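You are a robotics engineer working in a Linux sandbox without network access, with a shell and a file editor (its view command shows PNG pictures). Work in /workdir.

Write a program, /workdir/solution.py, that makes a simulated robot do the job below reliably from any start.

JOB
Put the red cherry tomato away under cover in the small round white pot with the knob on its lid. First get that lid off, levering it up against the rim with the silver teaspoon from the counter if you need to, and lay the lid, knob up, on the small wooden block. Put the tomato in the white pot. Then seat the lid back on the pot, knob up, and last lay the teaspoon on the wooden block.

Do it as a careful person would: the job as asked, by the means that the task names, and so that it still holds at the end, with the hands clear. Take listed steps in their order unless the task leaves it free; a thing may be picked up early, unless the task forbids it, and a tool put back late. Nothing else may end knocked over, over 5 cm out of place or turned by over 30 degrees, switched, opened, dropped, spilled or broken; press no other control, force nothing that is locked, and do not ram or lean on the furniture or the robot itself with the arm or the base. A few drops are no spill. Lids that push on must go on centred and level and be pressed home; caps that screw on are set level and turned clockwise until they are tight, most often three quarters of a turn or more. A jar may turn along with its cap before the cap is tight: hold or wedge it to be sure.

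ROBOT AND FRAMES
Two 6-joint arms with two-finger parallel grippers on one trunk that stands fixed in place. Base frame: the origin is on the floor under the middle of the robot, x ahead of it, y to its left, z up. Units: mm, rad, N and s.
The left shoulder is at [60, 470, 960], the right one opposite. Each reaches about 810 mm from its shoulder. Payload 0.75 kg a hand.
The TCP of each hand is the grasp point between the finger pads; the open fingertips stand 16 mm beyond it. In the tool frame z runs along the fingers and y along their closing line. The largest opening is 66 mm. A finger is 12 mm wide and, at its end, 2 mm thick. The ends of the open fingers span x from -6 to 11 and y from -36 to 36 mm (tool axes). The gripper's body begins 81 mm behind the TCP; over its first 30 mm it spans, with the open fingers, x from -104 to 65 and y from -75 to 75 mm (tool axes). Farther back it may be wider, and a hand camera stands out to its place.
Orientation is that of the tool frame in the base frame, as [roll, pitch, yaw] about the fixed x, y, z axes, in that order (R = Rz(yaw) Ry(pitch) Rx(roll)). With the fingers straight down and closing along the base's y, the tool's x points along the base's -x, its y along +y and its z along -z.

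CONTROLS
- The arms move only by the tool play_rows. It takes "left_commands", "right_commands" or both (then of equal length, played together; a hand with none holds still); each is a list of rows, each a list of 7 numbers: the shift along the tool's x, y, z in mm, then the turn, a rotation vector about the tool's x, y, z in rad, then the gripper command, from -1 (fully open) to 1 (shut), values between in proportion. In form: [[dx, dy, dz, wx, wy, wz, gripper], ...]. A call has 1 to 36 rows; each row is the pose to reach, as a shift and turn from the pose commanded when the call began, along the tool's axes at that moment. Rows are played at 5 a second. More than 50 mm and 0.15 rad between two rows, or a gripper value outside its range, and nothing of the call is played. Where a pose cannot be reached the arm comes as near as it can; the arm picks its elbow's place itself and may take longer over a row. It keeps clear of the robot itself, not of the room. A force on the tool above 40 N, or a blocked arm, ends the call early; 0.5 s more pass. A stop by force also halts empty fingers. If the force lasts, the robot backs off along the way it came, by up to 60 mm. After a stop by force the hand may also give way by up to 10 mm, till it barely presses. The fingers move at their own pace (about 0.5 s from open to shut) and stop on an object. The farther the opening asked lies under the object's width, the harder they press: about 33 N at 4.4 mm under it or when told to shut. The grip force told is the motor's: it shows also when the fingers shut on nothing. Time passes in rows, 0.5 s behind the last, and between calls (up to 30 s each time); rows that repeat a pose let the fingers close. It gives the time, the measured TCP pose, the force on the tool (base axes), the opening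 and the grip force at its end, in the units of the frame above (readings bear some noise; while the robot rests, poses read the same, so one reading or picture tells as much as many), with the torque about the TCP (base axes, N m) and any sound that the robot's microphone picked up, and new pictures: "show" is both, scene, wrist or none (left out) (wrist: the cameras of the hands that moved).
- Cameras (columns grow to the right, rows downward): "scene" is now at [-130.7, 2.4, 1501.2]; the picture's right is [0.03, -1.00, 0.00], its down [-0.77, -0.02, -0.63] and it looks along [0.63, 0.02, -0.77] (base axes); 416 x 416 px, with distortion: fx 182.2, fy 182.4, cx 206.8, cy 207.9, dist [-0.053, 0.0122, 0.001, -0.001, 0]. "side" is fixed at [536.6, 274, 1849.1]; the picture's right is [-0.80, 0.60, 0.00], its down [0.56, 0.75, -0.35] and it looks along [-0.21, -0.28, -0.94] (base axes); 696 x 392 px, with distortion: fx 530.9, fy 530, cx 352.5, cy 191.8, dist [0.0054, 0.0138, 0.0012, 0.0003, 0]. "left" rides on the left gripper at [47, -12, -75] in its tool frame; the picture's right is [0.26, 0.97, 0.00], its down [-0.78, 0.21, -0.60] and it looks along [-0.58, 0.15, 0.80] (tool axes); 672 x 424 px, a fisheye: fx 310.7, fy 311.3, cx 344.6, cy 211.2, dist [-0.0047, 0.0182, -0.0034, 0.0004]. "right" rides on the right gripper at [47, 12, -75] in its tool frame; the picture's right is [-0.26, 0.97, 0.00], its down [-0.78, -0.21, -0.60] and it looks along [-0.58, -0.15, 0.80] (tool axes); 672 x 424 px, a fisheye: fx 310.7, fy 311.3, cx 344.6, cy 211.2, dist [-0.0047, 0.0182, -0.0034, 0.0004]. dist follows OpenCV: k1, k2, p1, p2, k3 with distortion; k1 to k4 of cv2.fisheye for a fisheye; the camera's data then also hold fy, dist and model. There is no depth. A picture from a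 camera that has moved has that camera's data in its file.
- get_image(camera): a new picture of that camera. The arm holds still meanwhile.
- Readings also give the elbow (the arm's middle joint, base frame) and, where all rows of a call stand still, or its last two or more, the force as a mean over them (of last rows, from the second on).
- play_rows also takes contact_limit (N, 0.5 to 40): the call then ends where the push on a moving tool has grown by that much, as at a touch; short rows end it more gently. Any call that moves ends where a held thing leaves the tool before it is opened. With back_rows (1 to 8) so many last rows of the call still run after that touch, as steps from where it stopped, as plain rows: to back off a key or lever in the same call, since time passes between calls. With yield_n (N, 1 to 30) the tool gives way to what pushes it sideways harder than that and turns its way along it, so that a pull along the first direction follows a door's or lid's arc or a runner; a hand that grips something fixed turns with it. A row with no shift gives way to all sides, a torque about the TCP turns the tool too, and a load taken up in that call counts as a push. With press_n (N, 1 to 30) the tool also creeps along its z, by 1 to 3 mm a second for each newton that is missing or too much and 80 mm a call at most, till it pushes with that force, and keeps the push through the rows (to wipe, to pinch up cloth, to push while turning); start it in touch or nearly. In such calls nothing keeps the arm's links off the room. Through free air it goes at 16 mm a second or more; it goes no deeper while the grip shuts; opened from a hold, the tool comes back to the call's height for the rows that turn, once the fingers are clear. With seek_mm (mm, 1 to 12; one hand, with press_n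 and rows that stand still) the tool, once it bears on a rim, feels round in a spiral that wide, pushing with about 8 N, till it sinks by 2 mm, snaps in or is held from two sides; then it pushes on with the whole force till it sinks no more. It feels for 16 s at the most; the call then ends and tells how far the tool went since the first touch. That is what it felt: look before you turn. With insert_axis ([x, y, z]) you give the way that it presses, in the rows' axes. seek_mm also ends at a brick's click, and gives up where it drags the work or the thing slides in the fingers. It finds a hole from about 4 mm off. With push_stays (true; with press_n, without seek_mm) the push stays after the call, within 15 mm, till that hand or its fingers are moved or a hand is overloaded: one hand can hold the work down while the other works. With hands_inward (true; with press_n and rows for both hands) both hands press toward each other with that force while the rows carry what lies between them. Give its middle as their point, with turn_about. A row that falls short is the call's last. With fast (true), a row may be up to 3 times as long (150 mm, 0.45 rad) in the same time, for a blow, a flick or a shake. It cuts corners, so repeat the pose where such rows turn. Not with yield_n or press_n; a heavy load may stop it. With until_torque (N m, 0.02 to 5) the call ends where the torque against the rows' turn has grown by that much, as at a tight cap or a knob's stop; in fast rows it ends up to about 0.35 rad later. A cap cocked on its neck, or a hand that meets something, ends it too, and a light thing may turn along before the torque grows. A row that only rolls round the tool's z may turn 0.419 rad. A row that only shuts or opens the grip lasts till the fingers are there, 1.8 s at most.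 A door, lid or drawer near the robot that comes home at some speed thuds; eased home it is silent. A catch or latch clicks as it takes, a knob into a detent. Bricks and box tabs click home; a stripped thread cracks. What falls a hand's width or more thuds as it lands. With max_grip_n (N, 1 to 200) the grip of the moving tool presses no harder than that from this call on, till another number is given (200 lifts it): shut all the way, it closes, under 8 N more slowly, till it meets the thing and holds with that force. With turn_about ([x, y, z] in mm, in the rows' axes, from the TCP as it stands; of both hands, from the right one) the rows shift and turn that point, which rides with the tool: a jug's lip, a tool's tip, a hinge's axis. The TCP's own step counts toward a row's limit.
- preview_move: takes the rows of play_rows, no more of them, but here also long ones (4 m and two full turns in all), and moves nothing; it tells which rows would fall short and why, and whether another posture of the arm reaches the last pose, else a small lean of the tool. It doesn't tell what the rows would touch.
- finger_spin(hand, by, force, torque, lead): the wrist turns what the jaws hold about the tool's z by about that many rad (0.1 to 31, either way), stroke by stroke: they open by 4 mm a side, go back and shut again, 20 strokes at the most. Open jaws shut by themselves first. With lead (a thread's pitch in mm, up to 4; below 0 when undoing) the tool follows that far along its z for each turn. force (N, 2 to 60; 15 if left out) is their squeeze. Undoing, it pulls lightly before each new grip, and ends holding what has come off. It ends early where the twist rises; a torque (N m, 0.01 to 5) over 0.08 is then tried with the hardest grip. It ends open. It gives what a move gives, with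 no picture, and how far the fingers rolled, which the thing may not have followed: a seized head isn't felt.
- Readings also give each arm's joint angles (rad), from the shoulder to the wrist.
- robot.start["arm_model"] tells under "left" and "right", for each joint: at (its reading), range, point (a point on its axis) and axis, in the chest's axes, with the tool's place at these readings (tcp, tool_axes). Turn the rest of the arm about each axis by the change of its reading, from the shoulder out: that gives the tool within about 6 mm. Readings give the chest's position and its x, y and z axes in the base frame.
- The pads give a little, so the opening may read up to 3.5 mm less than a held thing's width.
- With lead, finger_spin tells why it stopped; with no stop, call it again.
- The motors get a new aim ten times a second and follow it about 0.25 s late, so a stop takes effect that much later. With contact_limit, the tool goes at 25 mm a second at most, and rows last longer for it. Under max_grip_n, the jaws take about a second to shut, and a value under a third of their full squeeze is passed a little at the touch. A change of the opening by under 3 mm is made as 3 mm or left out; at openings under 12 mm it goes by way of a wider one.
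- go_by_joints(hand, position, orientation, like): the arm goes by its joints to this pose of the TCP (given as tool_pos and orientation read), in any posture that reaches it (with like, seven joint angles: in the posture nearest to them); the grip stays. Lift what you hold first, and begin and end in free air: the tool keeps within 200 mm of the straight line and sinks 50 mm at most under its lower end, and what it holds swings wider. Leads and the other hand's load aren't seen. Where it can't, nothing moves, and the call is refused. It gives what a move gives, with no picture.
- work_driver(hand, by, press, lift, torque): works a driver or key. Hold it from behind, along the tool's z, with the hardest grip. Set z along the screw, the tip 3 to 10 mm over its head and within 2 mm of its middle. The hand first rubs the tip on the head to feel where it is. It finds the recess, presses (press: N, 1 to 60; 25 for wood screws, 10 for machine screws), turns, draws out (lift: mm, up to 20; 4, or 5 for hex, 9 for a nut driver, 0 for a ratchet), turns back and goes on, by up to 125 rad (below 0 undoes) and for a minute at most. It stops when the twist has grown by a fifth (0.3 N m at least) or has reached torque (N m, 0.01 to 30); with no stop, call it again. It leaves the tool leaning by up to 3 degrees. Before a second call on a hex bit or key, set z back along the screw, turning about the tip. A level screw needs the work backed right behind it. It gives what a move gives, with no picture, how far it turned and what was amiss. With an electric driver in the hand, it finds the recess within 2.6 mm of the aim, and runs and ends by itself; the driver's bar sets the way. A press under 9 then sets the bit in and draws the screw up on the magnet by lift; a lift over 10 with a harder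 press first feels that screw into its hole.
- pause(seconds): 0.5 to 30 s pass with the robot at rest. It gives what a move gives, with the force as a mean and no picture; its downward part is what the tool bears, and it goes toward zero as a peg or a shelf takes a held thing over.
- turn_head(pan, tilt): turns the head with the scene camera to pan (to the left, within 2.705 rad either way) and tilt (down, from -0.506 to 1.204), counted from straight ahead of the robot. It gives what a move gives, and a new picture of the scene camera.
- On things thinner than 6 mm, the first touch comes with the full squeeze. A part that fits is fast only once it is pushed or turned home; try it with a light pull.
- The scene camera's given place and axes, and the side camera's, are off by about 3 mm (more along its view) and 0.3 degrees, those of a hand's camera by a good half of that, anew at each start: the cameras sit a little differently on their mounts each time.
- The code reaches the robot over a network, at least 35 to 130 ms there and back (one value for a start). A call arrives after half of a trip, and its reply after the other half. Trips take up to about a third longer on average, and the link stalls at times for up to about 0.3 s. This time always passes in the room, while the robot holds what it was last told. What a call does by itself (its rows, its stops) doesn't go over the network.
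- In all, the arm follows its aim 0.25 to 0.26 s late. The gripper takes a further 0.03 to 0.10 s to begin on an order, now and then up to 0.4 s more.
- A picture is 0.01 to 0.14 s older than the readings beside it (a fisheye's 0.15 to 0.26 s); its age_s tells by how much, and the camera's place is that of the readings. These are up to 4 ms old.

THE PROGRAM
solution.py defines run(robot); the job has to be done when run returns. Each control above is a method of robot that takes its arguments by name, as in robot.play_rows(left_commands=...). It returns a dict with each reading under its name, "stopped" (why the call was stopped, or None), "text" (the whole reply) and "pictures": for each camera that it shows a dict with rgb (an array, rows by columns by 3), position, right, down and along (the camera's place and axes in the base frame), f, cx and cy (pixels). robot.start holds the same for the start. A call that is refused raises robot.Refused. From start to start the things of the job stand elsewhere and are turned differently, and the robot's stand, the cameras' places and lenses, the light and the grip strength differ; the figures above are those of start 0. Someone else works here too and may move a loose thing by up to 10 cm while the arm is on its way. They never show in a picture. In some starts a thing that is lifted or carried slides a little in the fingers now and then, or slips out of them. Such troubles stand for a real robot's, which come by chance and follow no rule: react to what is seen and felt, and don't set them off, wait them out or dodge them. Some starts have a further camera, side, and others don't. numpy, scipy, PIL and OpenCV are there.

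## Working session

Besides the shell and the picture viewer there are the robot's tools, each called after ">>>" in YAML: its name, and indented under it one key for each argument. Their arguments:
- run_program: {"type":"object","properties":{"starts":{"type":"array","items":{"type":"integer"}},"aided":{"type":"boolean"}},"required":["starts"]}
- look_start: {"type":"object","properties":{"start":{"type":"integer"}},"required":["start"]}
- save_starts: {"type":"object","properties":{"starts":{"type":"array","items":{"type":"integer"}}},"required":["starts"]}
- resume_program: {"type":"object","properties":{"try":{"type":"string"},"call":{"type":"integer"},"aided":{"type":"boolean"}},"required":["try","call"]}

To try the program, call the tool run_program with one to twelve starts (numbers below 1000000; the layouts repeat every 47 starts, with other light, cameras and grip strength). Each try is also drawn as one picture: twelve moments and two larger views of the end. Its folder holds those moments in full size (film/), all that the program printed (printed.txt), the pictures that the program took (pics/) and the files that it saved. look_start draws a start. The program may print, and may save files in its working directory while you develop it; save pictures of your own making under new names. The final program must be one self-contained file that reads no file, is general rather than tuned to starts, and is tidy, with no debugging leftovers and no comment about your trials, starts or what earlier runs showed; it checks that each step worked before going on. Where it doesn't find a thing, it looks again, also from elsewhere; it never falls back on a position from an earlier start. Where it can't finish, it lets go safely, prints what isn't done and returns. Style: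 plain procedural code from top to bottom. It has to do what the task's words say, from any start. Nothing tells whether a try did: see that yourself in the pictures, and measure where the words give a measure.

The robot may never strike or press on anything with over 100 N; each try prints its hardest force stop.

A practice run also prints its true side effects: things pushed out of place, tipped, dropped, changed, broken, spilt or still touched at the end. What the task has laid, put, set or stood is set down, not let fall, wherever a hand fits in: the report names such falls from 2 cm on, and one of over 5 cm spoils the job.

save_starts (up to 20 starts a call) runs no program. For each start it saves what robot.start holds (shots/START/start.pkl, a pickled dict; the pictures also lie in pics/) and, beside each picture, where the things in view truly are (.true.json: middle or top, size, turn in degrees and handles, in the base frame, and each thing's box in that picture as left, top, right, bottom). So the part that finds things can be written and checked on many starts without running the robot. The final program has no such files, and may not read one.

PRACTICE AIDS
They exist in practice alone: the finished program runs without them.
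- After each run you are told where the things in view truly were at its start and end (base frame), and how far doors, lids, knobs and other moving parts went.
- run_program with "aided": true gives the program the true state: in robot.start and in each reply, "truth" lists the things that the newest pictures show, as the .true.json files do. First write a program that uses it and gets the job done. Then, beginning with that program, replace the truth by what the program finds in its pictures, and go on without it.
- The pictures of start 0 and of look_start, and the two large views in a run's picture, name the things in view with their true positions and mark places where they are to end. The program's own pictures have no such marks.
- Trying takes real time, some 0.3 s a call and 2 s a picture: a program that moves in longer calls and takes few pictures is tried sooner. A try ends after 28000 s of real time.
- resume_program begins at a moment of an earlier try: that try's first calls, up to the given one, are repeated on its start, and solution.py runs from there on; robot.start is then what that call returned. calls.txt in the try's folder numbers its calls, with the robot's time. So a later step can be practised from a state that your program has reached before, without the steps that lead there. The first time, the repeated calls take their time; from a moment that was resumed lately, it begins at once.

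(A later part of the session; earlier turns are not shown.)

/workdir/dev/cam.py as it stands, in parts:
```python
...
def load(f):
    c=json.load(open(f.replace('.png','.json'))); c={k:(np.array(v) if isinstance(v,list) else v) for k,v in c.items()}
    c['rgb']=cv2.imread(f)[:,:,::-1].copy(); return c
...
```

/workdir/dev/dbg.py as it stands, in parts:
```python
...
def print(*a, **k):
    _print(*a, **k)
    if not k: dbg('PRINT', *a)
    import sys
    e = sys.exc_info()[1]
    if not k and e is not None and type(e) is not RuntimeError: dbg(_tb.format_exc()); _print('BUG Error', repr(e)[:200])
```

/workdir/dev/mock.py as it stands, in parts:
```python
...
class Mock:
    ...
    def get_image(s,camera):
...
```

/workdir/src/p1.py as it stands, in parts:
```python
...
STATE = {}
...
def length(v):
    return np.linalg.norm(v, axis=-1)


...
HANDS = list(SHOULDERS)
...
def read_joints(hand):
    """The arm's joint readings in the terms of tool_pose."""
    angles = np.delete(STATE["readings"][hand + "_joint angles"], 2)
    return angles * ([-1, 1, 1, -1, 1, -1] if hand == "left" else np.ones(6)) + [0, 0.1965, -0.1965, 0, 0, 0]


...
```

>>> run_program:
  starts: [141,143,144,145,147,148,153,156]
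  aided: true

```text
start 141: the program ran to its end; ended at 309 s after 162 calls; force stops 5, the hardest at 40 N; side effects: sugar bowl was pushed out of place; picture: runs/018_start141/film.png
truly, at the start (base frame, mm): sugar bowl lid middle [490.0, 29.0, 991.0], turned -90.0 degrees; spoon rest block middle [441.0, 204.0, 935.0], turned 8.0 degrees; cherry tomato middle [532.0, -206.0, 929.0], turned 57.0 degrees; sugar bowl middle [490.0, 29.0, 947.0], turned -90.0 degrees; teaspoon middle [400.0, -41.0, 918.0], turned -90.0 degrees; canister lid middle [650.0, -180.0, 1042.0], turned -90.0 degrees; salt crock middle [650.0, -180.0, 974.0], turned -90.0 degrees
truly, at the end (base frame, mm): sugar bowl lid middle [545.0, -6.0, 991.0], turned -92.0 degrees; spoon rest block middle [440.0, 205.0, 935.0], turned 8.0 degrees; cherry tomato middle [558.0, 8.0, 937.0], turned 16.0 degrees; sugar bowl middle [545.0, -5.0, 947.0], turned -88.0 degrees; teaspoon middle [501.0, 147.0, 918.0], turned 0.0 degrees; front right burner knob middle [278.0, 520.0, 855.0], turned to 0.0 degrees (shut 0.0, open 180.0); back right burner knob middle [278.0, 620.0, 855.0], turned to 0.0 degrees (shut 0.0, open 180.0)
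truly, parts that move: front right burner knob turns from 0 (shut) to 180 (open) degrees: 0 at the start, 0 to 0 on the way, 0 at the end; back right burner knob turns from 0 (shut) to 180 (open) degrees: 0 at the start, 0 to 0 on the way, 0 at the end; wide chest top drawer slides from 0 (shut) to 418 (open) mm: 0 at the start, 0 to 0 on the way, 0 at the end; wide chest middle drawer slides from 0 (shut) to 418 (open) mm: 0 at the start, 0 to 0 on the way, 0 at the end
putting the tomato in the pot: the right arm was stopped: induced drop
laying the teaspoon on the block: the left arm was stopped: induced drop
laying the teaspoon on the block: the left arm was stopped: stopped in row 9 (left hand): the force on the tool passed its limit at 40 N (the readings are from after the stop); the commanded pose is now the measured one
laying the teaspoon on the block: the left arm was stopped: stopped in row 3 (left hand): the force on the tool passed its limit at 40 N (the readings are from after the stop); the commanded pose is now the measured one
laying the teaspoon on the block: the left arm was stopped: stopped in row 7 (left hand): the force on the tool passed its limit at 40 N (the readings are from after the stop); the commanded pose is now the measured one
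laying the teaspoon on the block: the left arm was stopped: stopped in row 3 (left hand): the force on the tool passed its limit at 40 N (the readings are from after the stop); the commanded pose is now the measured one
laying the teaspoon on the block: the left arm was stopped: stopped in row 3 (left hand): the force on the tool passed its limit at 40 N (the readings are from after the stop); the commanded pose is now the measured one
not done: laying the teaspoon on the block

start 143: the program ran to its end; ended at 393 s after 190 calls; force stops 0; side effects: none; picture: runs/018_start143/film.png
truly, at the start (base frame, mm): sugar bowl lid middle [440.0, 38.0, 991.0], turned -90.0 degrees; spoon rest block middle [367.0, 261.0, 935.0], turned -21.0 degrees; cherry tomato middle [409.0, -138.0, 929.0], turned 37.0 degrees; sugar bowl middle [440.0, 38.0, 947.0], turned -90.0 degrees; teaspoon middle [335.0, 1.0, 918.0], turned -78.0 degrees; canister lid middle [600.0, -171.0, 1042.0], turned -90.0 degrees
truly, at the end (base frame, mm): sugar bowl lid middle [439.0, 37.0, 991.0], turned -87.0 degrees; spoon rest block middle [359.0, 267.0, 935.0], turned -21.0 degrees; cherry tomato middle [437.0, 21.0, 936.0], turned -105.0 degrees; sugar bowl middle [440.0, 38.0, 947.0], turned -90.0 degrees; teaspoon middle [359.0, 268.0, 958.0], turned -20.0 degrees; front right burner knob middle [228.0, 570.0, 855.0], turned to 0.0 degrees (shut 0.0, open 180.0); back right burner knob middle [228.0, 670.0, 855.0], turned to 0.0 degrees (shut 0.0, open 180.0); canister lid middle [600.0, -171.0, 1042.0], turned -90.0 degrees
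truly, parts that move: front right burner knob turns from 0 (shut) to 180 (open) degrees: 0 at the start, 0 to 0 on the way, 0 at the end; back right burner knob turns from 0 (shut) to 180 (open) degrees: 0 at the start, 0 to 0 on the way, 0 at the end; wide chest top drawer slides from 0 (shut) to 418 (open) mm: 0 at the start, 0 to 0 on the way, 0 at the end; wide chest middle drawer slides from 0 (shut) to 418 (open) mm: 0 at the start, 0 to 0 on the way, 0 at the end
putting the tomato in the pot: the right arm was stopped: induced drop
laying the teaspoon on the block: the left arm was stopped: stopped in row 3 (left hand): the held thing left the tool; the commanded pose is now the measured one
laying the teaspoon on the block: the left arm was stopped: induced drop
laying the teaspoon on the block: the fingers have missed the spoon
laying the teaspoon on the block: the left arm was stopped: stopped in row 7 (left hand): the held thing left the tool; the commanded pose is now the measured one

start 144: the program ran to its end; ended at 301 s after 150 calls; force stops 0; side effects: none; picture: runs/018_start144/film.png
truly, at the start (base frame, mm): sugar bowl lid middle [490.0, 50.0, 991.0], turned -90.0 degrees; spoon rest block middle [471.0, 252.0, 935.0], turned -100.0 degrees; cherry tomato middle [478.0, -304.0, 929.0], turned -54.0 degrees; sugar bowl middle [490.0, 50.0, 947.0], turned -90.0 degrees; teaspoon middle [428.0, -53.0, 918.0], turned -163.0 degrees; canister lid middle [650.0, -159.0, 1042.0], turned -90.0 degrees; salt crock middle [650.0, -159.0, 974.0], turned -90.0 degrees
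truly, at the end (base frame, mm): sugar bowl lid middle [490.0, 50.0, 991.0], turned -85.0 degrees; spoon rest block middle [468.0, 253.0, 935.0], turned -99.0 degrees; cherry tomato middle [486.0, 58.0, 937.0], turned -32.0 degrees; sugar bowl middle [490.0, 50.0, 947.0], turned -90.0 degrees; teaspoon middle [468.0, 254.0, 957.0], turned -101.0 degrees; front right burner knob middle [278.0, 570.0, 855.0], turned to 0.0 degrees (shut 0.0, open 180.0); back right burner knob middle [278.0, 670.0, 855.0], turned to 0.0 degrees (shut 0.0, open 180.0)
truly, parts that move: front right burner knob turns from 0 (shut) to 180 (open) degrees: 0 at the start, 0 to 0 on the way, 0 at the end; back right burner knob turns from 0 (shut) to 180 (open) degrees: 0 at the start, 0 to 0 on the way, 0 at the end; wide chest top drawer slides from 0 (shut) to 418 (open) mm: 0 at the start, 0 to 0 on the way, 0 at the end; wide chest middle drawer slides from 0 (shut) to 418 (open) mm: 0 at the start, 0 to 0 on the way, 0 at the end
putting the tomato in the pot: the right arm was stopped: induced drop
laying the teaspoon on the block: the left arm was stopped: induced drop

start 145: the program ran to its end; ended at 444 s after 213 calls; force stops 0; side effects: none; picture: runs/018_start145/film.png
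truly, at the start (base frame, mm): sugar bowl lid middle [490.0, 97.0, 991.0], turned -90.0 degrees; spoon rest block middle [465.0, 238.0, 935.0], turned 54.0 degrees; cherry tomato middle [401.0, -230.0, 929.0], turned -51.0 degrees; sugar bowl middle [490.0, 97.0, 947.0], turned -90.0 degrees; teaspoon middle [405.0, 44.0, 918.0], turned -95.0 degrees
truly, at the end (base frame, mm): sugar bowl lid middle [489.0, 97.0, 991.0], turned -99.0 degrees; spoon rest block middle [465.0, 238.0, 935.0], turned 54.0 degrees; cherry tomato middle [500.0, 108.0, 937.0], turned -100.0 degrees; sugar bowl middle [490.0, 97.0, 947.0], turned -90.0 degrees; teaspoon middle [421.0, 179.0, 958.0], turned 56.0 degrees; front right burner knob middle [278.0, 620.0, 855.0], turned to 0.0 degrees (shut 0.0, open 180.0); back right burner knob middle [278.0, 720.0, 855.0], turned to 0.0 degrees (shut 0.0, open 180.0)
truly, parts that move: front right burner knob turns from 0 (shut) to 180 (open) degrees: 0 at the start, 0 to 0 on the way, 0 at the end; back right burner knob turns from 0 (shut) to 180 (open) degrees: 0 at the start, 0 to 0 on the way, 0 at the end; wide chest top drawer slides from 0 (shut) to 418 (open) mm: 0 at the start, 0 to 0 on the way, 0 at the end
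putting the tomato in the pot: the right arm was stopped: induced drop
laying the teaspoon on the block: the left arm was stopped: induced drop
laying the teaspoon on the block: the fingers have missed the spoon
laying the teaspoon on the block: the spoon has slipped out of the fingers
laying the teaspoon on the block: the fingers have missed the spoon
laying the teaspoon on the block: the fingers have missed the spoon
laying the teaspoon on the block: the fingers have missed the spoon
not done: laying the teaspoon on the block

start 147: the program ran to its end; ended at 509 s after 242 calls; force stops 0; side effects: none; picture: runs/018_start147/film.png
truly, at the start (base frame, mm): sugar bowl lid middle [540.0, 75.0, 991.0], turned -90.0 degrees; spoon rest block middle [495.0, 233.0, 935.0], turned 1.0 degrees; cherry tomato middle [551.0, -139.0, 929.0], turned 4.0 degrees; sugar bowl middle [540.0, 75.0, 947.0], turned -90.0 degrees; teaspoon middle [476.0, -61.0, 918.0], turned 104.0 degrees; canister lid middle [700.0, -135.0, 1042.0], turned -90.0 degrees
truly, at the end (base frame, mm): sugar bowl lid middle [540.0, 77.0, 991.0], turned -97.0 degrees; spoon rest block middle [495.0, 233.0, 935.0], turned 1.0 degrees; cherry tomato middle [534.0, 85.0, 937.0], turned -58.0 degrees; sugar bowl middle [541.0, 77.0, 947.0], turned -91.0 degrees; teaspoon middle [496.0, 232.0, 958.0], turned 2.0 degrees; front right burner knob middle [328.0, 520.0, 855.0], turned to 0.0 degrees (shut 0.0, open 180.0); back right burner knob middle [328.0, 620.0, 855.0], turned to 0.0 degrees (shut 0.0, open 180.0)
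truly, parts that move: front right burner knob turns from 0 (shut) to 180 (open) degrees: 0 at the start, 0 to 0 on the way, 0 at the end; back right burner knob turns from 0 (shut) to 180 (open) degrees: 0 at the start, 0 to 0 on the way, 0 at the end; wide chest top drawer slides from 0 (shut) to 418 (open) mm: 0 at the start, 0 to 0 on the way, 0 at the end; wide chest middle drawer slides from 0 (shut) to 418 (open) mm: 0 at the start, 0 to 0 on the way, 0 at the end
putting the tomato in the pot: the left arm was stopped: induced drop
laying the teaspoon on the block: the left arm was stopped: induced drop
laying the teaspoon on the block: the fingers have missed the spoon
laying the teaspoon on the block: the fingers have missed the spoon
laying the teaspoon on the block: the fingers have missed the spoon

start 148: the program ran to its end; ended at 259 s after 142 calls; force stops 0; side effects: none; picture: runs/018_start148/film.png
truly, at the start (base frame, mm): sugar bowl lid middle [410.0, 50.0, 991.0], turned -90.0 degrees; spoon rest block middle [449.0, 221.0, 935.0], turned -72.0 degrees; cherry tomato middle [449.0, -318.0, 929.0], turned -37.0 degrees; sugar bowl middle [410.0, 50.0, 947.0], turned -90.0 degrees; teaspoon middle [367.0, -83.0, 918.0], turned 167.0 degrees; canister lid middle [570.0, -159.0, 1042.0], turned -90.0 degrees; salt crock middle [570.0, -159.0, 974.0], turned -90.0 degrees
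truly, at the end (base frame, mm): sugar bowl lid middle [412.0, 53.0, 991.0], turned -95.0 degrees; spoon rest block middle [446.0, 220.0, 935.0], turned -71.0 degrees; cherry tomato middle [411.0, 54.0, 937.0], turned -59.0 degrees; sugar bowl middle [412.0, 54.0, 947.0], turned -86.0 degrees; teaspoon middle [446.0, 222.0, 958.0], turned 108.0 degrees; front right burner knob middle [228.0, 520.0, 855.0], turned to 0.0 degrees (shut 0.0, open 180.0); back right burner knob middle [228.0, 620.0, 855.0], turned to 0.0 degrees (shut 0.0, open 180.0); canister lid middle [570.0, -159.0, 1042.0], turned -90.0 degrees; salt crock middle [570.0, -159.0, 974.0], turned -90.0 degrees
truly, parts that move: front right burner knob turns from 0 (shut) to 180 (open) degrees: 0 at the start, 0 to 0 on the way, 0 at the end; back right burner knob turns from 0 (shut) to 180 (open) degrees: 0 at the start, 0 to 0 on the way, 0 at the end; wide chest top drawer slides from 0 (shut) to 418 (open) mm: 0 at the start, 0 to 0 on the way, 0 at the end; wide chest middle drawer slides from 0 (shut) to 418 (open) mm: 0 at the start, 0 to 0 on the way, 0 at the end
putting the tomato in the pot: the right arm was stopped: induced drop
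laying the teaspoon on the block: the left arm was stopped: induced drop

start 153: the program ran to its end; ended at 239 s after 134 calls; force stops 0; side effects: none; picture: runs/018_start153/film.png
truly, at the start (base frame, mm): sugar bowl lid middle [440.0, 131.0, 991.0], turned -90.0 degrees; spoon rest block middle [400.0, 272.0, 935.0], turned -108.0 degrees; cherry tomato middle [493.0, -69.0, 929.0], turned 171.0 degrees; sugar bowl middle [440.0, 131.0, 947.0], turned -90.0 degrees; teaspoon middle [380.0, -27.0, 918.0], turned -140.0 degrees; front right burner knob middle [228.0, 570.0, 855.0], turned to 0.0 degrees (shut 0.0, open 180.0)
truly, at the end (base frame, mm): sugar bowl lid middle [439.0, 133.0, 991.0], turned -96.0 degrees; spoon rest block middle [400.0, 272.0, 935.0], turned -108.0 degrees; cherry tomato middle [441.0, 130.0, 937.0], turned -70.0 degrees; sugar bowl middle [439.0, 133.0, 947.0], turned -96.0 degrees; teaspoon middle [379.0, 176.0, 946.0], turned -118.0 degrees; front right burner knob middle [228.0, 570.0, 855.0], turned to 0.0 degrees (shut 0.0, open 180.0); back right burner knob middle [228.0, 670.0, 855.0], turned to 0.0 degrees (shut 0.0, open 180.0)
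truly, parts that move: front right burner knob turns from 0 (shut) to 180 (open) degrees: 0 at the start, 0 to 0 on the way, 0 at the end; back right burner knob turns from 0 (shut) to 180 (open) degrees: 0 at the start, 0 to 0 on the way, 0 at the end; wide chest top drawer slides from 0 (shut) to 418 (open) mm: 0 at the start, 0 to 0 on the way, 0 at the end; wide chest middle drawer slides from 0 (shut) to 418 (open) mm: 0 at the start, 0 to 0 on the way, 0 at the end
putting the tomato in the pot: the left arm was stopped: induced drop
laying the teaspoon on the block: the left arm was stopped: induced drop
laying the teaspoon on the block: no hand can reach the spoon
laying the teaspoon on the block: no hand can reach the spoon
laying the teaspoon on the block: no hand can reach the spoon
laying the teaspoon on the block: no hand can reach the spoon
laying the teaspoon on the block: no hand can reach the spoon
not done: laying the teaspoon on the block

start 156: the program ran to its end; ended at 266 s after 136 calls; force stops 0; side effects: none; picture: runs/018_start156/film.png
truly, at the start (base frame, mm): sugar bowl lid middle [415.0, 100.0, 991.0], turned -90.0 degrees; spoon rest block middle [452.0, 280.0, 935.0], turned 168.0 degrees; cherry tomato middle [364.0, -84.0, 929.0], turned 92.0 degrees; sugar bowl middle [415.0, 100.0, 947.0], turned -90.0 degrees; teaspoon middle [325.0, 30.0, 918.0], turned -90.0 degrees
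truly, at the end (base frame, mm): sugar bowl lid middle [416.0, 100.0, 991.0], turned -87.0 degrees; spoon rest block middle [452.0, 279.0, 935.0], turned 169.0 degrees; cherry tomato middle [419.0, 98.0, 937.0], turned -169.0 degrees; sugar bowl middle [416.0, 100.0, 947.0], turned -90.0 degrees; teaspoon middle [452.0, 278.0, 958.0], turned 167.0 degrees; front right burner knob middle [228.0, 570.0, 855.0], turned to 0.0 degrees (shut 0.0, open 180.0); back right burner knob middle [228.0, 670.0, 855.0], turned to 0.0 degrees (shut 0.0, open 180.0)
truly, parts that move: front right burner knob turns from 0 (shut) to 180 (open) degrees: 0 at the start, 0 to 0 on the way, 0 at the end; back right burner knob turns from 0 (shut) to 180 (open) degrees: 0 at the start, 0 to 0 on the way, 0 at the end; wide chest top drawer slides from 0 (shut) to 418 (open) mm: 0 at the start, 0 to 0 on the way, 0 at the end; wide chest middle drawer slides from 0 (shut) to 418 (open) mm: 0 at the start, 0 to 0 on the way, 0 at the end
putting the tomato in the pot: the left arm was stopped: induced drop
laying the teaspoon on the block: the left arm was stopped: induced drop
```

```bash
cd /workdir; grep -A62 "INDUCED DROP spoon" runs/018_start141/dbg.txt | grep -v "block  *q\|PRINT\|RECOVER" | sed -e 's/dq.* F/F/' -e 's/|.*//' | cut -c1-130
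```

```text
[120] INDUCED DROP spoon 95 [508. 136. 993.]
[121]   fingers left 20 -> 20.0 f 0.0
[122]   move left n6 to [ 495.7  147.4 1027.2] e [-1.3  4.5 22.7] F [ -0.   1. -10.]
[124] VIEWS_AROUND
[125]   move left n16 to [ 290.   451.2 1155. ] e [-0.2  0.3 -1.7] F [ 8. -2.  4.]
[127] VIEW 42 scene
[127]    pot    q1.00 s1.00 at [545.3  -3.2 915.3] err [0.3 1.7 0.8] 
[127]    spoon  q0.98 s1.00 at [502.7 150.  915. ] err [1.7 3.  0.5] 0deg 
[127] PICK_UP spoon block
[127] CHOOSE spoon block 5.31 left lean 0 world 0 pad [18.  0.  0.] q [-0.61  1.04  0.48  0.    1.62 -0.18]
[128]   fingers left 30 -> 30.0 f 0.1
[129]   move left n15 to [ 488.9  164.7 1032. ] e [-0.1 -0.1 -0.8] F [-26.  21. -13.]
[130] VIEW 43 left [ 488.7  164.6 1031.2] lean 0
[130]    spoon  q0.98 s0.94 at [501.8 149.6 915. ] err [0.8 2.6 0.5] 0deg 
[131]   move left n3 to [518.4 150.4 965.9] e [ 0.4  0.6 -0.8] F [-25.  19.  -7.]
[132] VIEW 44 left [518.8 151.1 965. ] lean 0
[132]    spoon  q0.94 s0.62 at [501.2 149.7 915. ] err [0.2 2.7 0.5] 0deg 
[132] TOUCH_DOWN left
[133]    STOPPED stopped in row 9 (left hand): the force on the tool passed its limit at 40 N (the readings are from after the sto
[134]   move left n6 to [517.  151.8 967.8] e [ 0.7 -1.  17.6] F [ -7.   4. -10.]
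[136] PICK_UP spoon block
[136] CHOOSE spoon block 5.84 left lean 25 world 25 pad [18.  0.  3.] q [-0.76  0.83  0.91  0.43  1.26 -1.3 ]
[137]   fingers left 30 -> 30.0 f 0.0
[138]    STOPPED stopped in row 3 (left hand): the force on the tool passed its limit at 40 N (the readings are from after the sto
[139]   move left n6 to [ 502.9  155.5 1012.1] e [ 0.4 -0.9  5.3] F [ 0.  0. -8.]
[141] PICK_UP spoon block
[141] CHOOSE spoon block 6.03 left lean 0 world 0 pad [18.  0.  0.] q [-0.61  1.03  0.49 -0.    1.62 -0.18]
[142]   fingers left 30 -> 30.0 f 0.0
[143]   move left n2 to [ 487.4  164.1 1032. ] e [ 1.2 -0.3 -0. ] F [ 28. -22.   9.]
[144] VIEW 45 left [ 488.6  163.8 1032. ] lean 0
[144]    spoon  q0.98 s0.96 at [501.1 149.4 915. ] err [0.1 2.4 0.5] 0deg 
[145]   move left n3 to [518.5 150.5 965.7] e [ 0.3 -0.3 -0.9] F [-27.  19.  -6.]
[146] VIEW 46 left [518.8 150.2 964.8] lean 0
[146]    spoon  q0.94 s0.62 at [501.6 149.3 915. ] err [0.6 2.3 0.5] 0deg 
[146] TOUCH_DOWN left
[147]    STOPPED stopped in row 7 (left hand): the force on the tool passed its limit at 40 N (the readings are from after the sto
[148]   move left n6 to [513.7 153.5 980.9] e [ 0.5 -0.8  9.1] F [-1.  1. -9.]
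[150] PICK_UP spoon block
[150] CHOOSE spoon block 6.26 left lean 25 world 25 pad [0. 0. 3.] q [-0.79  0.78  1.01  0.44  1.23  1.79]
[151]   fingers left 30 -> 30.0 f 0.1
[152]    STOPPED stopped in row 3 (left hand): the force on the tool passed its limit at 40 N (the readings are from after the sto
[153]   move left n6 to [ 503.5  159.  1015.4] e [ 0.1 -0.1 14.7] F [12. -9. -0.]
[155] PICK_UP spoon block
[155] CHOOSE spoon block 6.62 left lean 25 world 25 pad [18.  0.  3.] q [-0.76  0.83  0.91  0.43  1.26 -1.3 ]
[156]   fingers left 30 -> 30.0 f 0.2
[157]    STOPPED stopped in row 3 (left hand): the force on the tool passed its limit at 40 N (the readings are from after the sto
```

View /workdir/runs/018_start141/film.png

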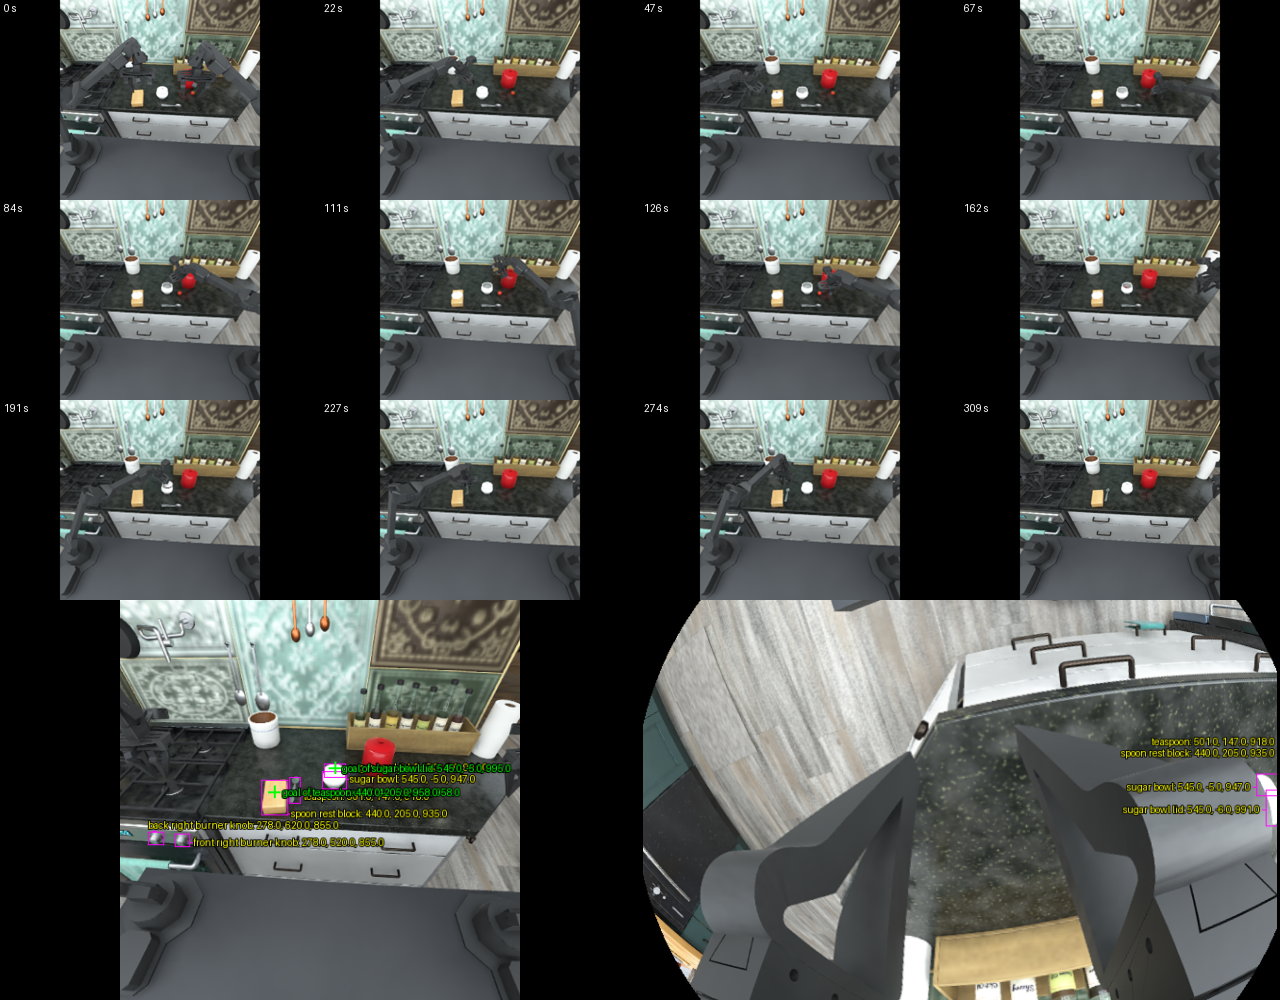

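```bash
cd /workdir; grep -B34 "INDUCED DROP spoon" runs/018_start141/dbg.txt | grep -v "block  *q" | sed -e 's/dq.* F/F/' -e 's/ up .* tilt/ tilt/' | cut -c1-130; python3 - <<'E'
import pickle,glob,numpy as np
exec(open('/workdir/src/p1.py').read())
R=[]
for f in sorted(glob.glob('/workdir/runs/01[0148]_*/log.pkl')):
    try: V=pickle.load(open(f,'rb'))['views']
    except Exception: continue
    r=[]
    for v in V:
        h=v['camera']
        if h in HANDS:
            STATE['readings']=v['state']['readings']; q=read_joints(h); F=length(np.array(STATE['readings'][h+'_ft_force'])); r.append((q[2],F,F*np.sin(q[2]/2),h=='left'))
    r=np.array(r); R.append(r); print(f.split('/')[3][8:]+':'+','.join(f"{r[r[:,3]==k,2].max():.1f}" for k in(1,0) if (r[:,3]==k).any()),end=' ')
R=np.concatenate(R); print()
for lo in np.arange(.3,1.2,.1):
    m=(R[:,0]>lo)&(R[:,0]<=lo+.1)
    if m.any(): print(f'{lo:.1f} n{m.sum()} maxF {R[m,1].max():.0f} k {R[m,2].max():.1f}')
E
```

```text
[ 99]   move left n2 to [ 541.8   -0.8 1006.1] e [ 1.3 -0.1  5.1] F [-7.  7.  4.]
[100] VIEW 34 left [ 543.2   -1.  1011.2] lean 45
[100]    HOLD lid q0.82 s0.26 grip pt [2.2 1.1 7.7] tilt 0.5 at [546.9  -3.  972.7] err [ 0.8  2.9 -0.3] w 18.5
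[101]   fingers left 48 -> 47.5 f 0.0
[102]   move left n5 to [ 530.8   12.2 1022.3] e [-0.7 -0.2 -3.2] F [ 17. -19.   2.]
[103]   move left n5 to [ 476.7   69.5 1050.2] e [ 0.5 -0.2 -2. ] F [ 17. -16.   4.]
[104]   move left n2 to [ 477.5   64.8 1052.4] e [-0.4  0.6 -0.3] F [-13.  16.  -8.]
[105] VIEW 35 left [ 477.1   65.4 1052.1] lean 43
[105]    pot    q0.95 s0.99 at [545.  -2. 915.] err [-0.   2.9  0.5] 
[106] VIEW 36 left [ 477.1   65.4 1051.8] lean 43
[106] PICK_UP spoon block
[106] CHOOSE spoon block 2.73 left lean 20 world 20 pad [0. 0. 2.] q [-0.96  0.92  0.73 -0.06  1.15  0.18]
[107]   fingers left 30 -> 30.6 f 0.1
[108]   move left n7 to [ 369.7   25.8 1015.2] e [-0.1  1.1 -0.1] F [-13.  18.  -8.]
[109] VIEW 37 left [ 369.6   27.  1015.1] lean 19
[109]    spoon  q0.98 s0.81 at [401.1 -39.6 914.7] err [1.1 1.4 0.2] 0deg 
[109]    pot    q0.78 s0.28 at [545.2  -2.1 915.1] err [0.2 2.8 0.6] 
[110]   move left n4 to [394.2 -25.5 966.3] e [ 1.1  1.  -1.3] F [-14.  24.  -7.]
[111] VIEW 38 left [395.3 -24.5 965.1] lean 20
[111]    spoon  q0.98 s0.81 at [401.1 -39.5 914.6] err [1.1 1.5 0.1] 0deg 
[111]    pot    q0.79 s0.34 at [545.1  -2.3 915.1] err [0.1 2.6 0.6] 
[111] TOUCH_DOWN left
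[112]   move left n7 to [399.4 -36.1 929.4] e [1.  0.3 3.3] F [  8. -11.  15.]
[113]   fingers left 0 -> 10.5 f 21.9
[114]   move left n5 to [395.8 -39.2 957.2] e [-0.4  0.6 -1.6] F [-2.  2. -9.]
[115] VIEW 39 left [395.4 -38.6 955.6] lean 20
[115]    HOLD spoon q0.90 s0.39 grip pt [ 2.3  0.3 14.3] tilt 1.0 at [396.9 -40.8 939.4] err [0.9 2.2 0.9] tt1 1deg w 10.5
[115] LINE_UP spoon block
[116] VIEW 40 left [395.4 -38.6 955.6] lean 20
[117]   move left n19 to [505.5 133.7 993. ] e [ 1.   1.7 -0.6] F [ 21. -18.   5.]
[118] VIEW 41 left [506.5 135.4 992.4] lean 20
[118]    HOLD spoon q0.89 s0.45 grip pt [ 3.7  1.5 13.6] tilt 0.3 at [507.8 136.9 976.3] err [-5.2  1.   1.8] tt1 0deg w 10.5
[118]    pot    q0.75 s0.63 at [544.7  -2.6 915.2] err [-0.3  2.3  0.7] 
[120] INDUCED DROP spoon 95 [508. 136. 993.]
t10:12.8,13.4 t14:11.4,10.6 t16:11.8,11.7 t17:10.4,10.0 t3:10.3,11.1 t4:11.5,9.7 t6:11.1,11.8 t7:12.3,10.1 t11:12.0,11.8 t13:12.2,13.5 t15:11.1,9.2 t18:10.4,10.3 t19:10.0,11.9 t2:11.1,9.9 t47:13.3,10.3 t5:11.3,11.2 t53:10.2,12.5 t56:10.9,10.8 t59:10.7,11.9 t8:11.1 t101:11.8,10.8 t102:11.9,8.9 t103:11.1,10.1 t104:12.6,11.3 t95:12.1,12.9 t96:12.4,10.0 t98:12.0,11.4 t99:12.0,10.8 t141:13.7,10.2 t143:12.8,11.6 t144:11.1,9.7 t145:12.4,9.7 t147:12.3,12.6 t148:12.3,10.5 t153:11.2 t156:12.5 
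0.3 n16 maxF 35 k 6.5
0.4 n75 maxF 37 k 8.0
0.5 n106 maxF 36 k 10.1
0.6 n155 maxF 33 k 10.8
0.7 n208 maxF 31 k 11.7
0.8 n151 maxF 30 k 12.9
0.9 n172 maxF 28 k 13.3
1.0 n92 maxF 25 k 12.6
1.1 n70 maxF 22 k 12.1
```

```bash
cd /workdir; L=$(grep -n "pot .* at \[5[0-9][0-9]" runs/018_start141/dbg.txt | head -1 | cut -d: -f1); head -$L runs/018_start141/dbg.txt | tail -32 | grep -v "block  *q\|lid  *q\|spoon  *q" | sed -e 's/dq.* F/F/' -e 's/ up .* tilt/ tilt/' | cut -c1-130; grep -B4 STOPPED runs/011_start47/dbg.txt | cut -c1-110 | grep -v " q[01]\."; grep "CHOOSE spoon" runs/011_start47/dbg.txt | cut -c1-130
```

```text
[ 22] PICK_UP tomato pot
[ 22] CHOOSE tomato pot 1.40 right lean 35 world 35 pad [ 0.  0. 14.] q [ 0.52  0.53  1.48  0.    0.53 -0.  ]
[ 23]   move left n11 to [ 290.   451.2 1155. ] e [-0.9  0.9  0.5] F [-11.  -1. -13.]
[ 25]   fingers right 52 -> 52.0 f 0.0
[ 26]   move right n15 to [ 454.3 -246.8  996.2] e [-1.  -1.   0.7] F [-2. -1.  4.]
[ 27] VIEW 8 right [ 453.3 -247.8  996.9] lean 35
[ 27]    tomato q0.76 s1.00 at [ 524.2 -207.8  915. ] err [-7.8 -1.7 -0.5] 
[ 27]    pot    q0.84 s0.34 at [488.5  28.9 915. ] err [-1.5 -0.1  0.5] 
[ 28]   move right n3 to [ 507.6 -215.7  964.3] e [-0.   0.2  0.9] F [-12.  -8.  -3.]
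[ 29] VIEW 9 right [ 507.6 -215.5  965.1] lean 35
[ 29]    tomato q0.75 s1.00 at [ 525.4 -205.   915.1] err [-6.6  1.  -0.4] 
[ 29]    pot    q0.68 s0.23 at [488.2  27.6 914.9] err [-1.8 -1.4  0.4] 
[ 30]   move right n6 to [ 523.3 -206.1  935.6] e [-0.7 -0.8  0.6] F [-13.  -7.  -1.]
[ 31]   fingers right 0 -> 27.6 f 3.8
[ 32]   move right n5 to [ 524.3 -205.4  961.6] e [-0.4 -0.6 -1.4] F [-0.  0. -8.]
[ 33] VIEW 10 right [ 523.9 -206.   960.2] lean 35
[ 33]    HOLD tomato q0.82 s0.57 grip pt [5.1 0.8 6.8] tilt 0.2 at [ 523.2 -205.5  938.1] err [-7.7  0.6 -1.4] tt1 w 27.6
[ 33] LINE_UP tomato pot
[ 34] VIEW 11 right [ 523.9 -206.   960.2] lean 35
[ 36] INDUCED DROP tomato 59 [ 524. -206.  960.]
[ 36] PRINT putting the tomato in the pot: the right arm was stopped: induced drop
[ 36] RECOVER
[ 38]   fingers right 20 -> 20.0 f 0.1
[ 39]   move right n6 to [ 489.2  -22.9 1056.8] e [0.1 0.1 9.3] F [-2. -2. -9.]
[ 41]   move right n20 to [ 290.  -451.2 1155. ] e [0.3 1.5 0.8] F [ 1.  1. -8.]
[ 43] VIEW 12 left [ 286.8  443.9 1153.6] lean 4
[ 44]   move left n20 to [ 540.    41.6 1081. ] e [-0.3  0.4 -2.2] F [-22.  22. -11.]
[ 45] VIEW 13 left [ 539.7   42.1 1078.8] lean 40
[ 45]    pot    q0.99 s0.83 at [542.8  -7.3 915. ] err [-3.2 -1.3  0.5] 
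[ 76] VIEW 27 left [401.4 -39.  951.9] lean 20
[ 76] LINE_UP spoon block
[ 77] VIEW 28 left [401.4 -39.  951.9] lean 20
[ 78]    STOPPED stopped in row 8 (left hand): the force on the tool passed its limit at 40 N (the readings ar
--
[ 78] RECOVER
[ 79]   move left n6 to [ 384.6   -4.9 1058.5] e [-0.2 -0.3  6.3] dq [ -2   0 -21   4  10  -7] s [-1 -1 -1  1 
[ 81] LINE_UP spoon block
[ 82] VIEW 29 left [ 385.4   -4.7 1061.5] lean 18
[ 83]    STOPPED stopped in row 3 (left hand): the force on the tool passed its limit at 40 N (the readings ar
[ 67] CHOOSE spoon block 2.00 left [ 0. 20.] 0
```

```bash
cd /workdir; sed -n 33,45p runs/018_start141/calls.txt | cut -c1-120; ls runs/018_start141/film | head -8; python3 - <<'E'
import pickle
V=pickle.load(open('/workdir/runs/018_start141/log.pkl','rb'))['views']
for i in range(9,16): print(i,V[i]['call'],V[i]['camera'],V[i]['truth']['sugar bowl']['centre'],V[i]['truth']['sugar bowl']['yaw'],V[i]['truth']['cherry tomato']['centre'])
E
python3 dev/sheet.py 018_start141 /tmp/s.png 3 0.7 11 12 13
```

```text
33 69.5 s get_image
34 69.7 s get_image
35 73.3 s play_rows
36 77.7 s play_rows
37 78.5 s go_by_joints
38 80.5 s play_rows
39 83.4 s play_rows
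40 84.3 s go_by_joints
41 90.1 s play_rows
42 90.9 s go_by_joints
43 91.0 s get_image
44 97.2 s play_rows
45 97.3 s get_image
00_0s.png
01_22s.png
02_47s.png
03_67s.png
04_84s.png
05_111s.png
06_126s.png
07_162s.png
9 29 right [490.0, 29.0, 947.0] -90.0 [532.0, -206.0, 929.0]
10 33 right [490.0, 29.0, 947.0] -90.0 [531.0, -206.0, 953.0]
11 34 right [490.0, 29.0, 947.0] -90.0 [531.0, -206.0, 953.0]
12 43 left [546.0, -6.0, 947.0] -87.0 [521.0, -103.0, 929.0]
13 45 left [546.0, -6.0, 947.0] -87.0 [521.0, -103.0, 929.0]
14 48 right [546.0, -6.0, 947.0] -87.0 [521.0, -103.0, 929.0]
15 50 right [546.0, -6.0, 947.0] -87.0 [521.0, -103.0, 929.0]
```

View /tmp/s.png

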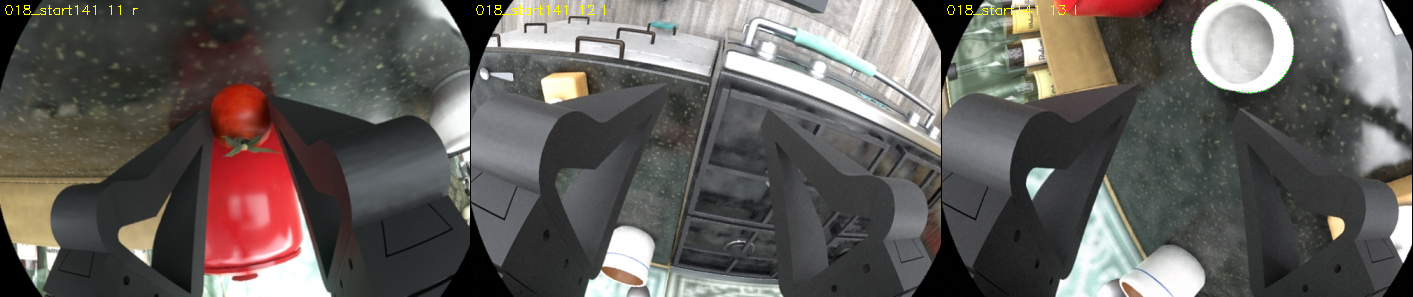

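```bash
cd /workdir; cat > solution.py <<'E'
def run(robot):
    r = robot.get_image(camera="scene")
    print([(t["name"][:12], t["centre"]) for t in r["truth"] if t["name"] in ("sugar bowl", "cherry tomato")], robot.start["right_tool_pos"])
E
```

```text
(no output)
```

>>> resume_program:
  try: "018_start141"
  call: 35
  aided: true

```text
start 141: the program ran to its end; ended at 73 s after 1 calls; force stops 0; side effects: sugar bowl was pushed out of place; picture: runs/019_start141/film.png
truly, at the start (base frame, mm): sugar bowl lid middle [490.0, 29.0, 991.0], turned -90.0 degrees; spoon rest block middle [441.0, 204.0, 935.0], turned 8.0 degrees; cherry tomato middle [532.0, -206.0, 929.0], turned 57.0 degrees; sugar bowl middle [490.0, 29.0, 947.0], turned -90.0 degrees; teaspoon middle [400.0, -41.0, 918.0], turned -90.0 degrees; canister lid middle [650.0, -180.0, 1042.0], turned -90.0 degrees; salt crock middle [650.0, -180.0, 974.0], turned -90.0 degrees
truly, at the end (base frame, mm): sugar bowl lid middle [441.0, 204.0, 973.0], turned -81.0 degrees; spoon rest block middle [441.0, 204.0, 935.0], turned 8.0 degrees; cherry tomato middle [521.0, -103.0, 929.0], turned -18.0 degrees; sugar bowl middle [546.0, -6.0, 947.0], turned -87.0 degrees; teaspoon middle [400.0, -41.0, 918.0], turned -90.0 degrees; canister lid middle [650.0, -180.0, 1042.0], turned -90.0 degrees; salt crock middle [650.0, -180.0, 974.0], turned -90.0 degrees; wide chest top drawer middle [587.0, -20.0, 766.0], slid to 0.0 (shut 0.0, open 418.0); front right burner knob middle [278.0, 520.0, 855.0], turned to 0.0 degrees (shut 0.0, open 180.0); back right burner knob middle [278.0, 620.0, 855.0], turned to 0.0 degrees (shut 0.0, open 180.0); olive oil bottle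 middle [845.0, -112.0, 1050.0], turned -101.0 degrees; balsamic bottle middle [844.0, -179.0, 1060.0], turned -103.0 degrees; walnut oil bottle middle [846.0, -254.0, 1070.0], turned -103.0 degrees
truly, parts that move: front right burner knob turns from 0 (shut) to 180 (open) degrees: 0 at the start, 0 to 0 on the way, 0 at the end; back right burner knob turns from 0 (shut) to 180 (open) degrees: 0 at the start, 0 to 0 on the way, 0 at the end; wide chest top drawer slides from 0 (shut) to 418 (open) mm: 0 at the start, 0 to 0 on the way, 0 at the end
[('cherry tomat', [521.0, -103.0, 929.0]), ('sugar bowl', [546.0, -6.0, 947.0])] [490.3, -30.9, 1028.4]
```

```bash
cd /workdir; ls; wc -l src/*.py; cat dev/build.sh; ls runs | tail -30
```

```text
dev
lst.py
old
pics
runs
shots
solution.py
src
start0
  538 src/p1.py
  168 src/p2.py
  613 src/p3.py
 1319 total
#!/bin/bash
cd /workdir
if [ "$1" = final ]; then cat src/p1.py src/p2.py src/p3.py > solution.py; else cat src/p1.py src/p2.py src/p3.py dev/dbg.py > solution.py; fi
python3 -c "import ast;ast.parse(open('/workdir/solution.py').read())" && wc -l solution.py
017_start95
018_start141
018_start143
018_start144
018_start145
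018_start147
018_start148
018_start153
018_start156
019_start141
m0
m1
m10
m11
m12
m13
m14
m15
m16
m17
m18
m19
m2
m3
m4
m5
m6
m7
m8
m9
```

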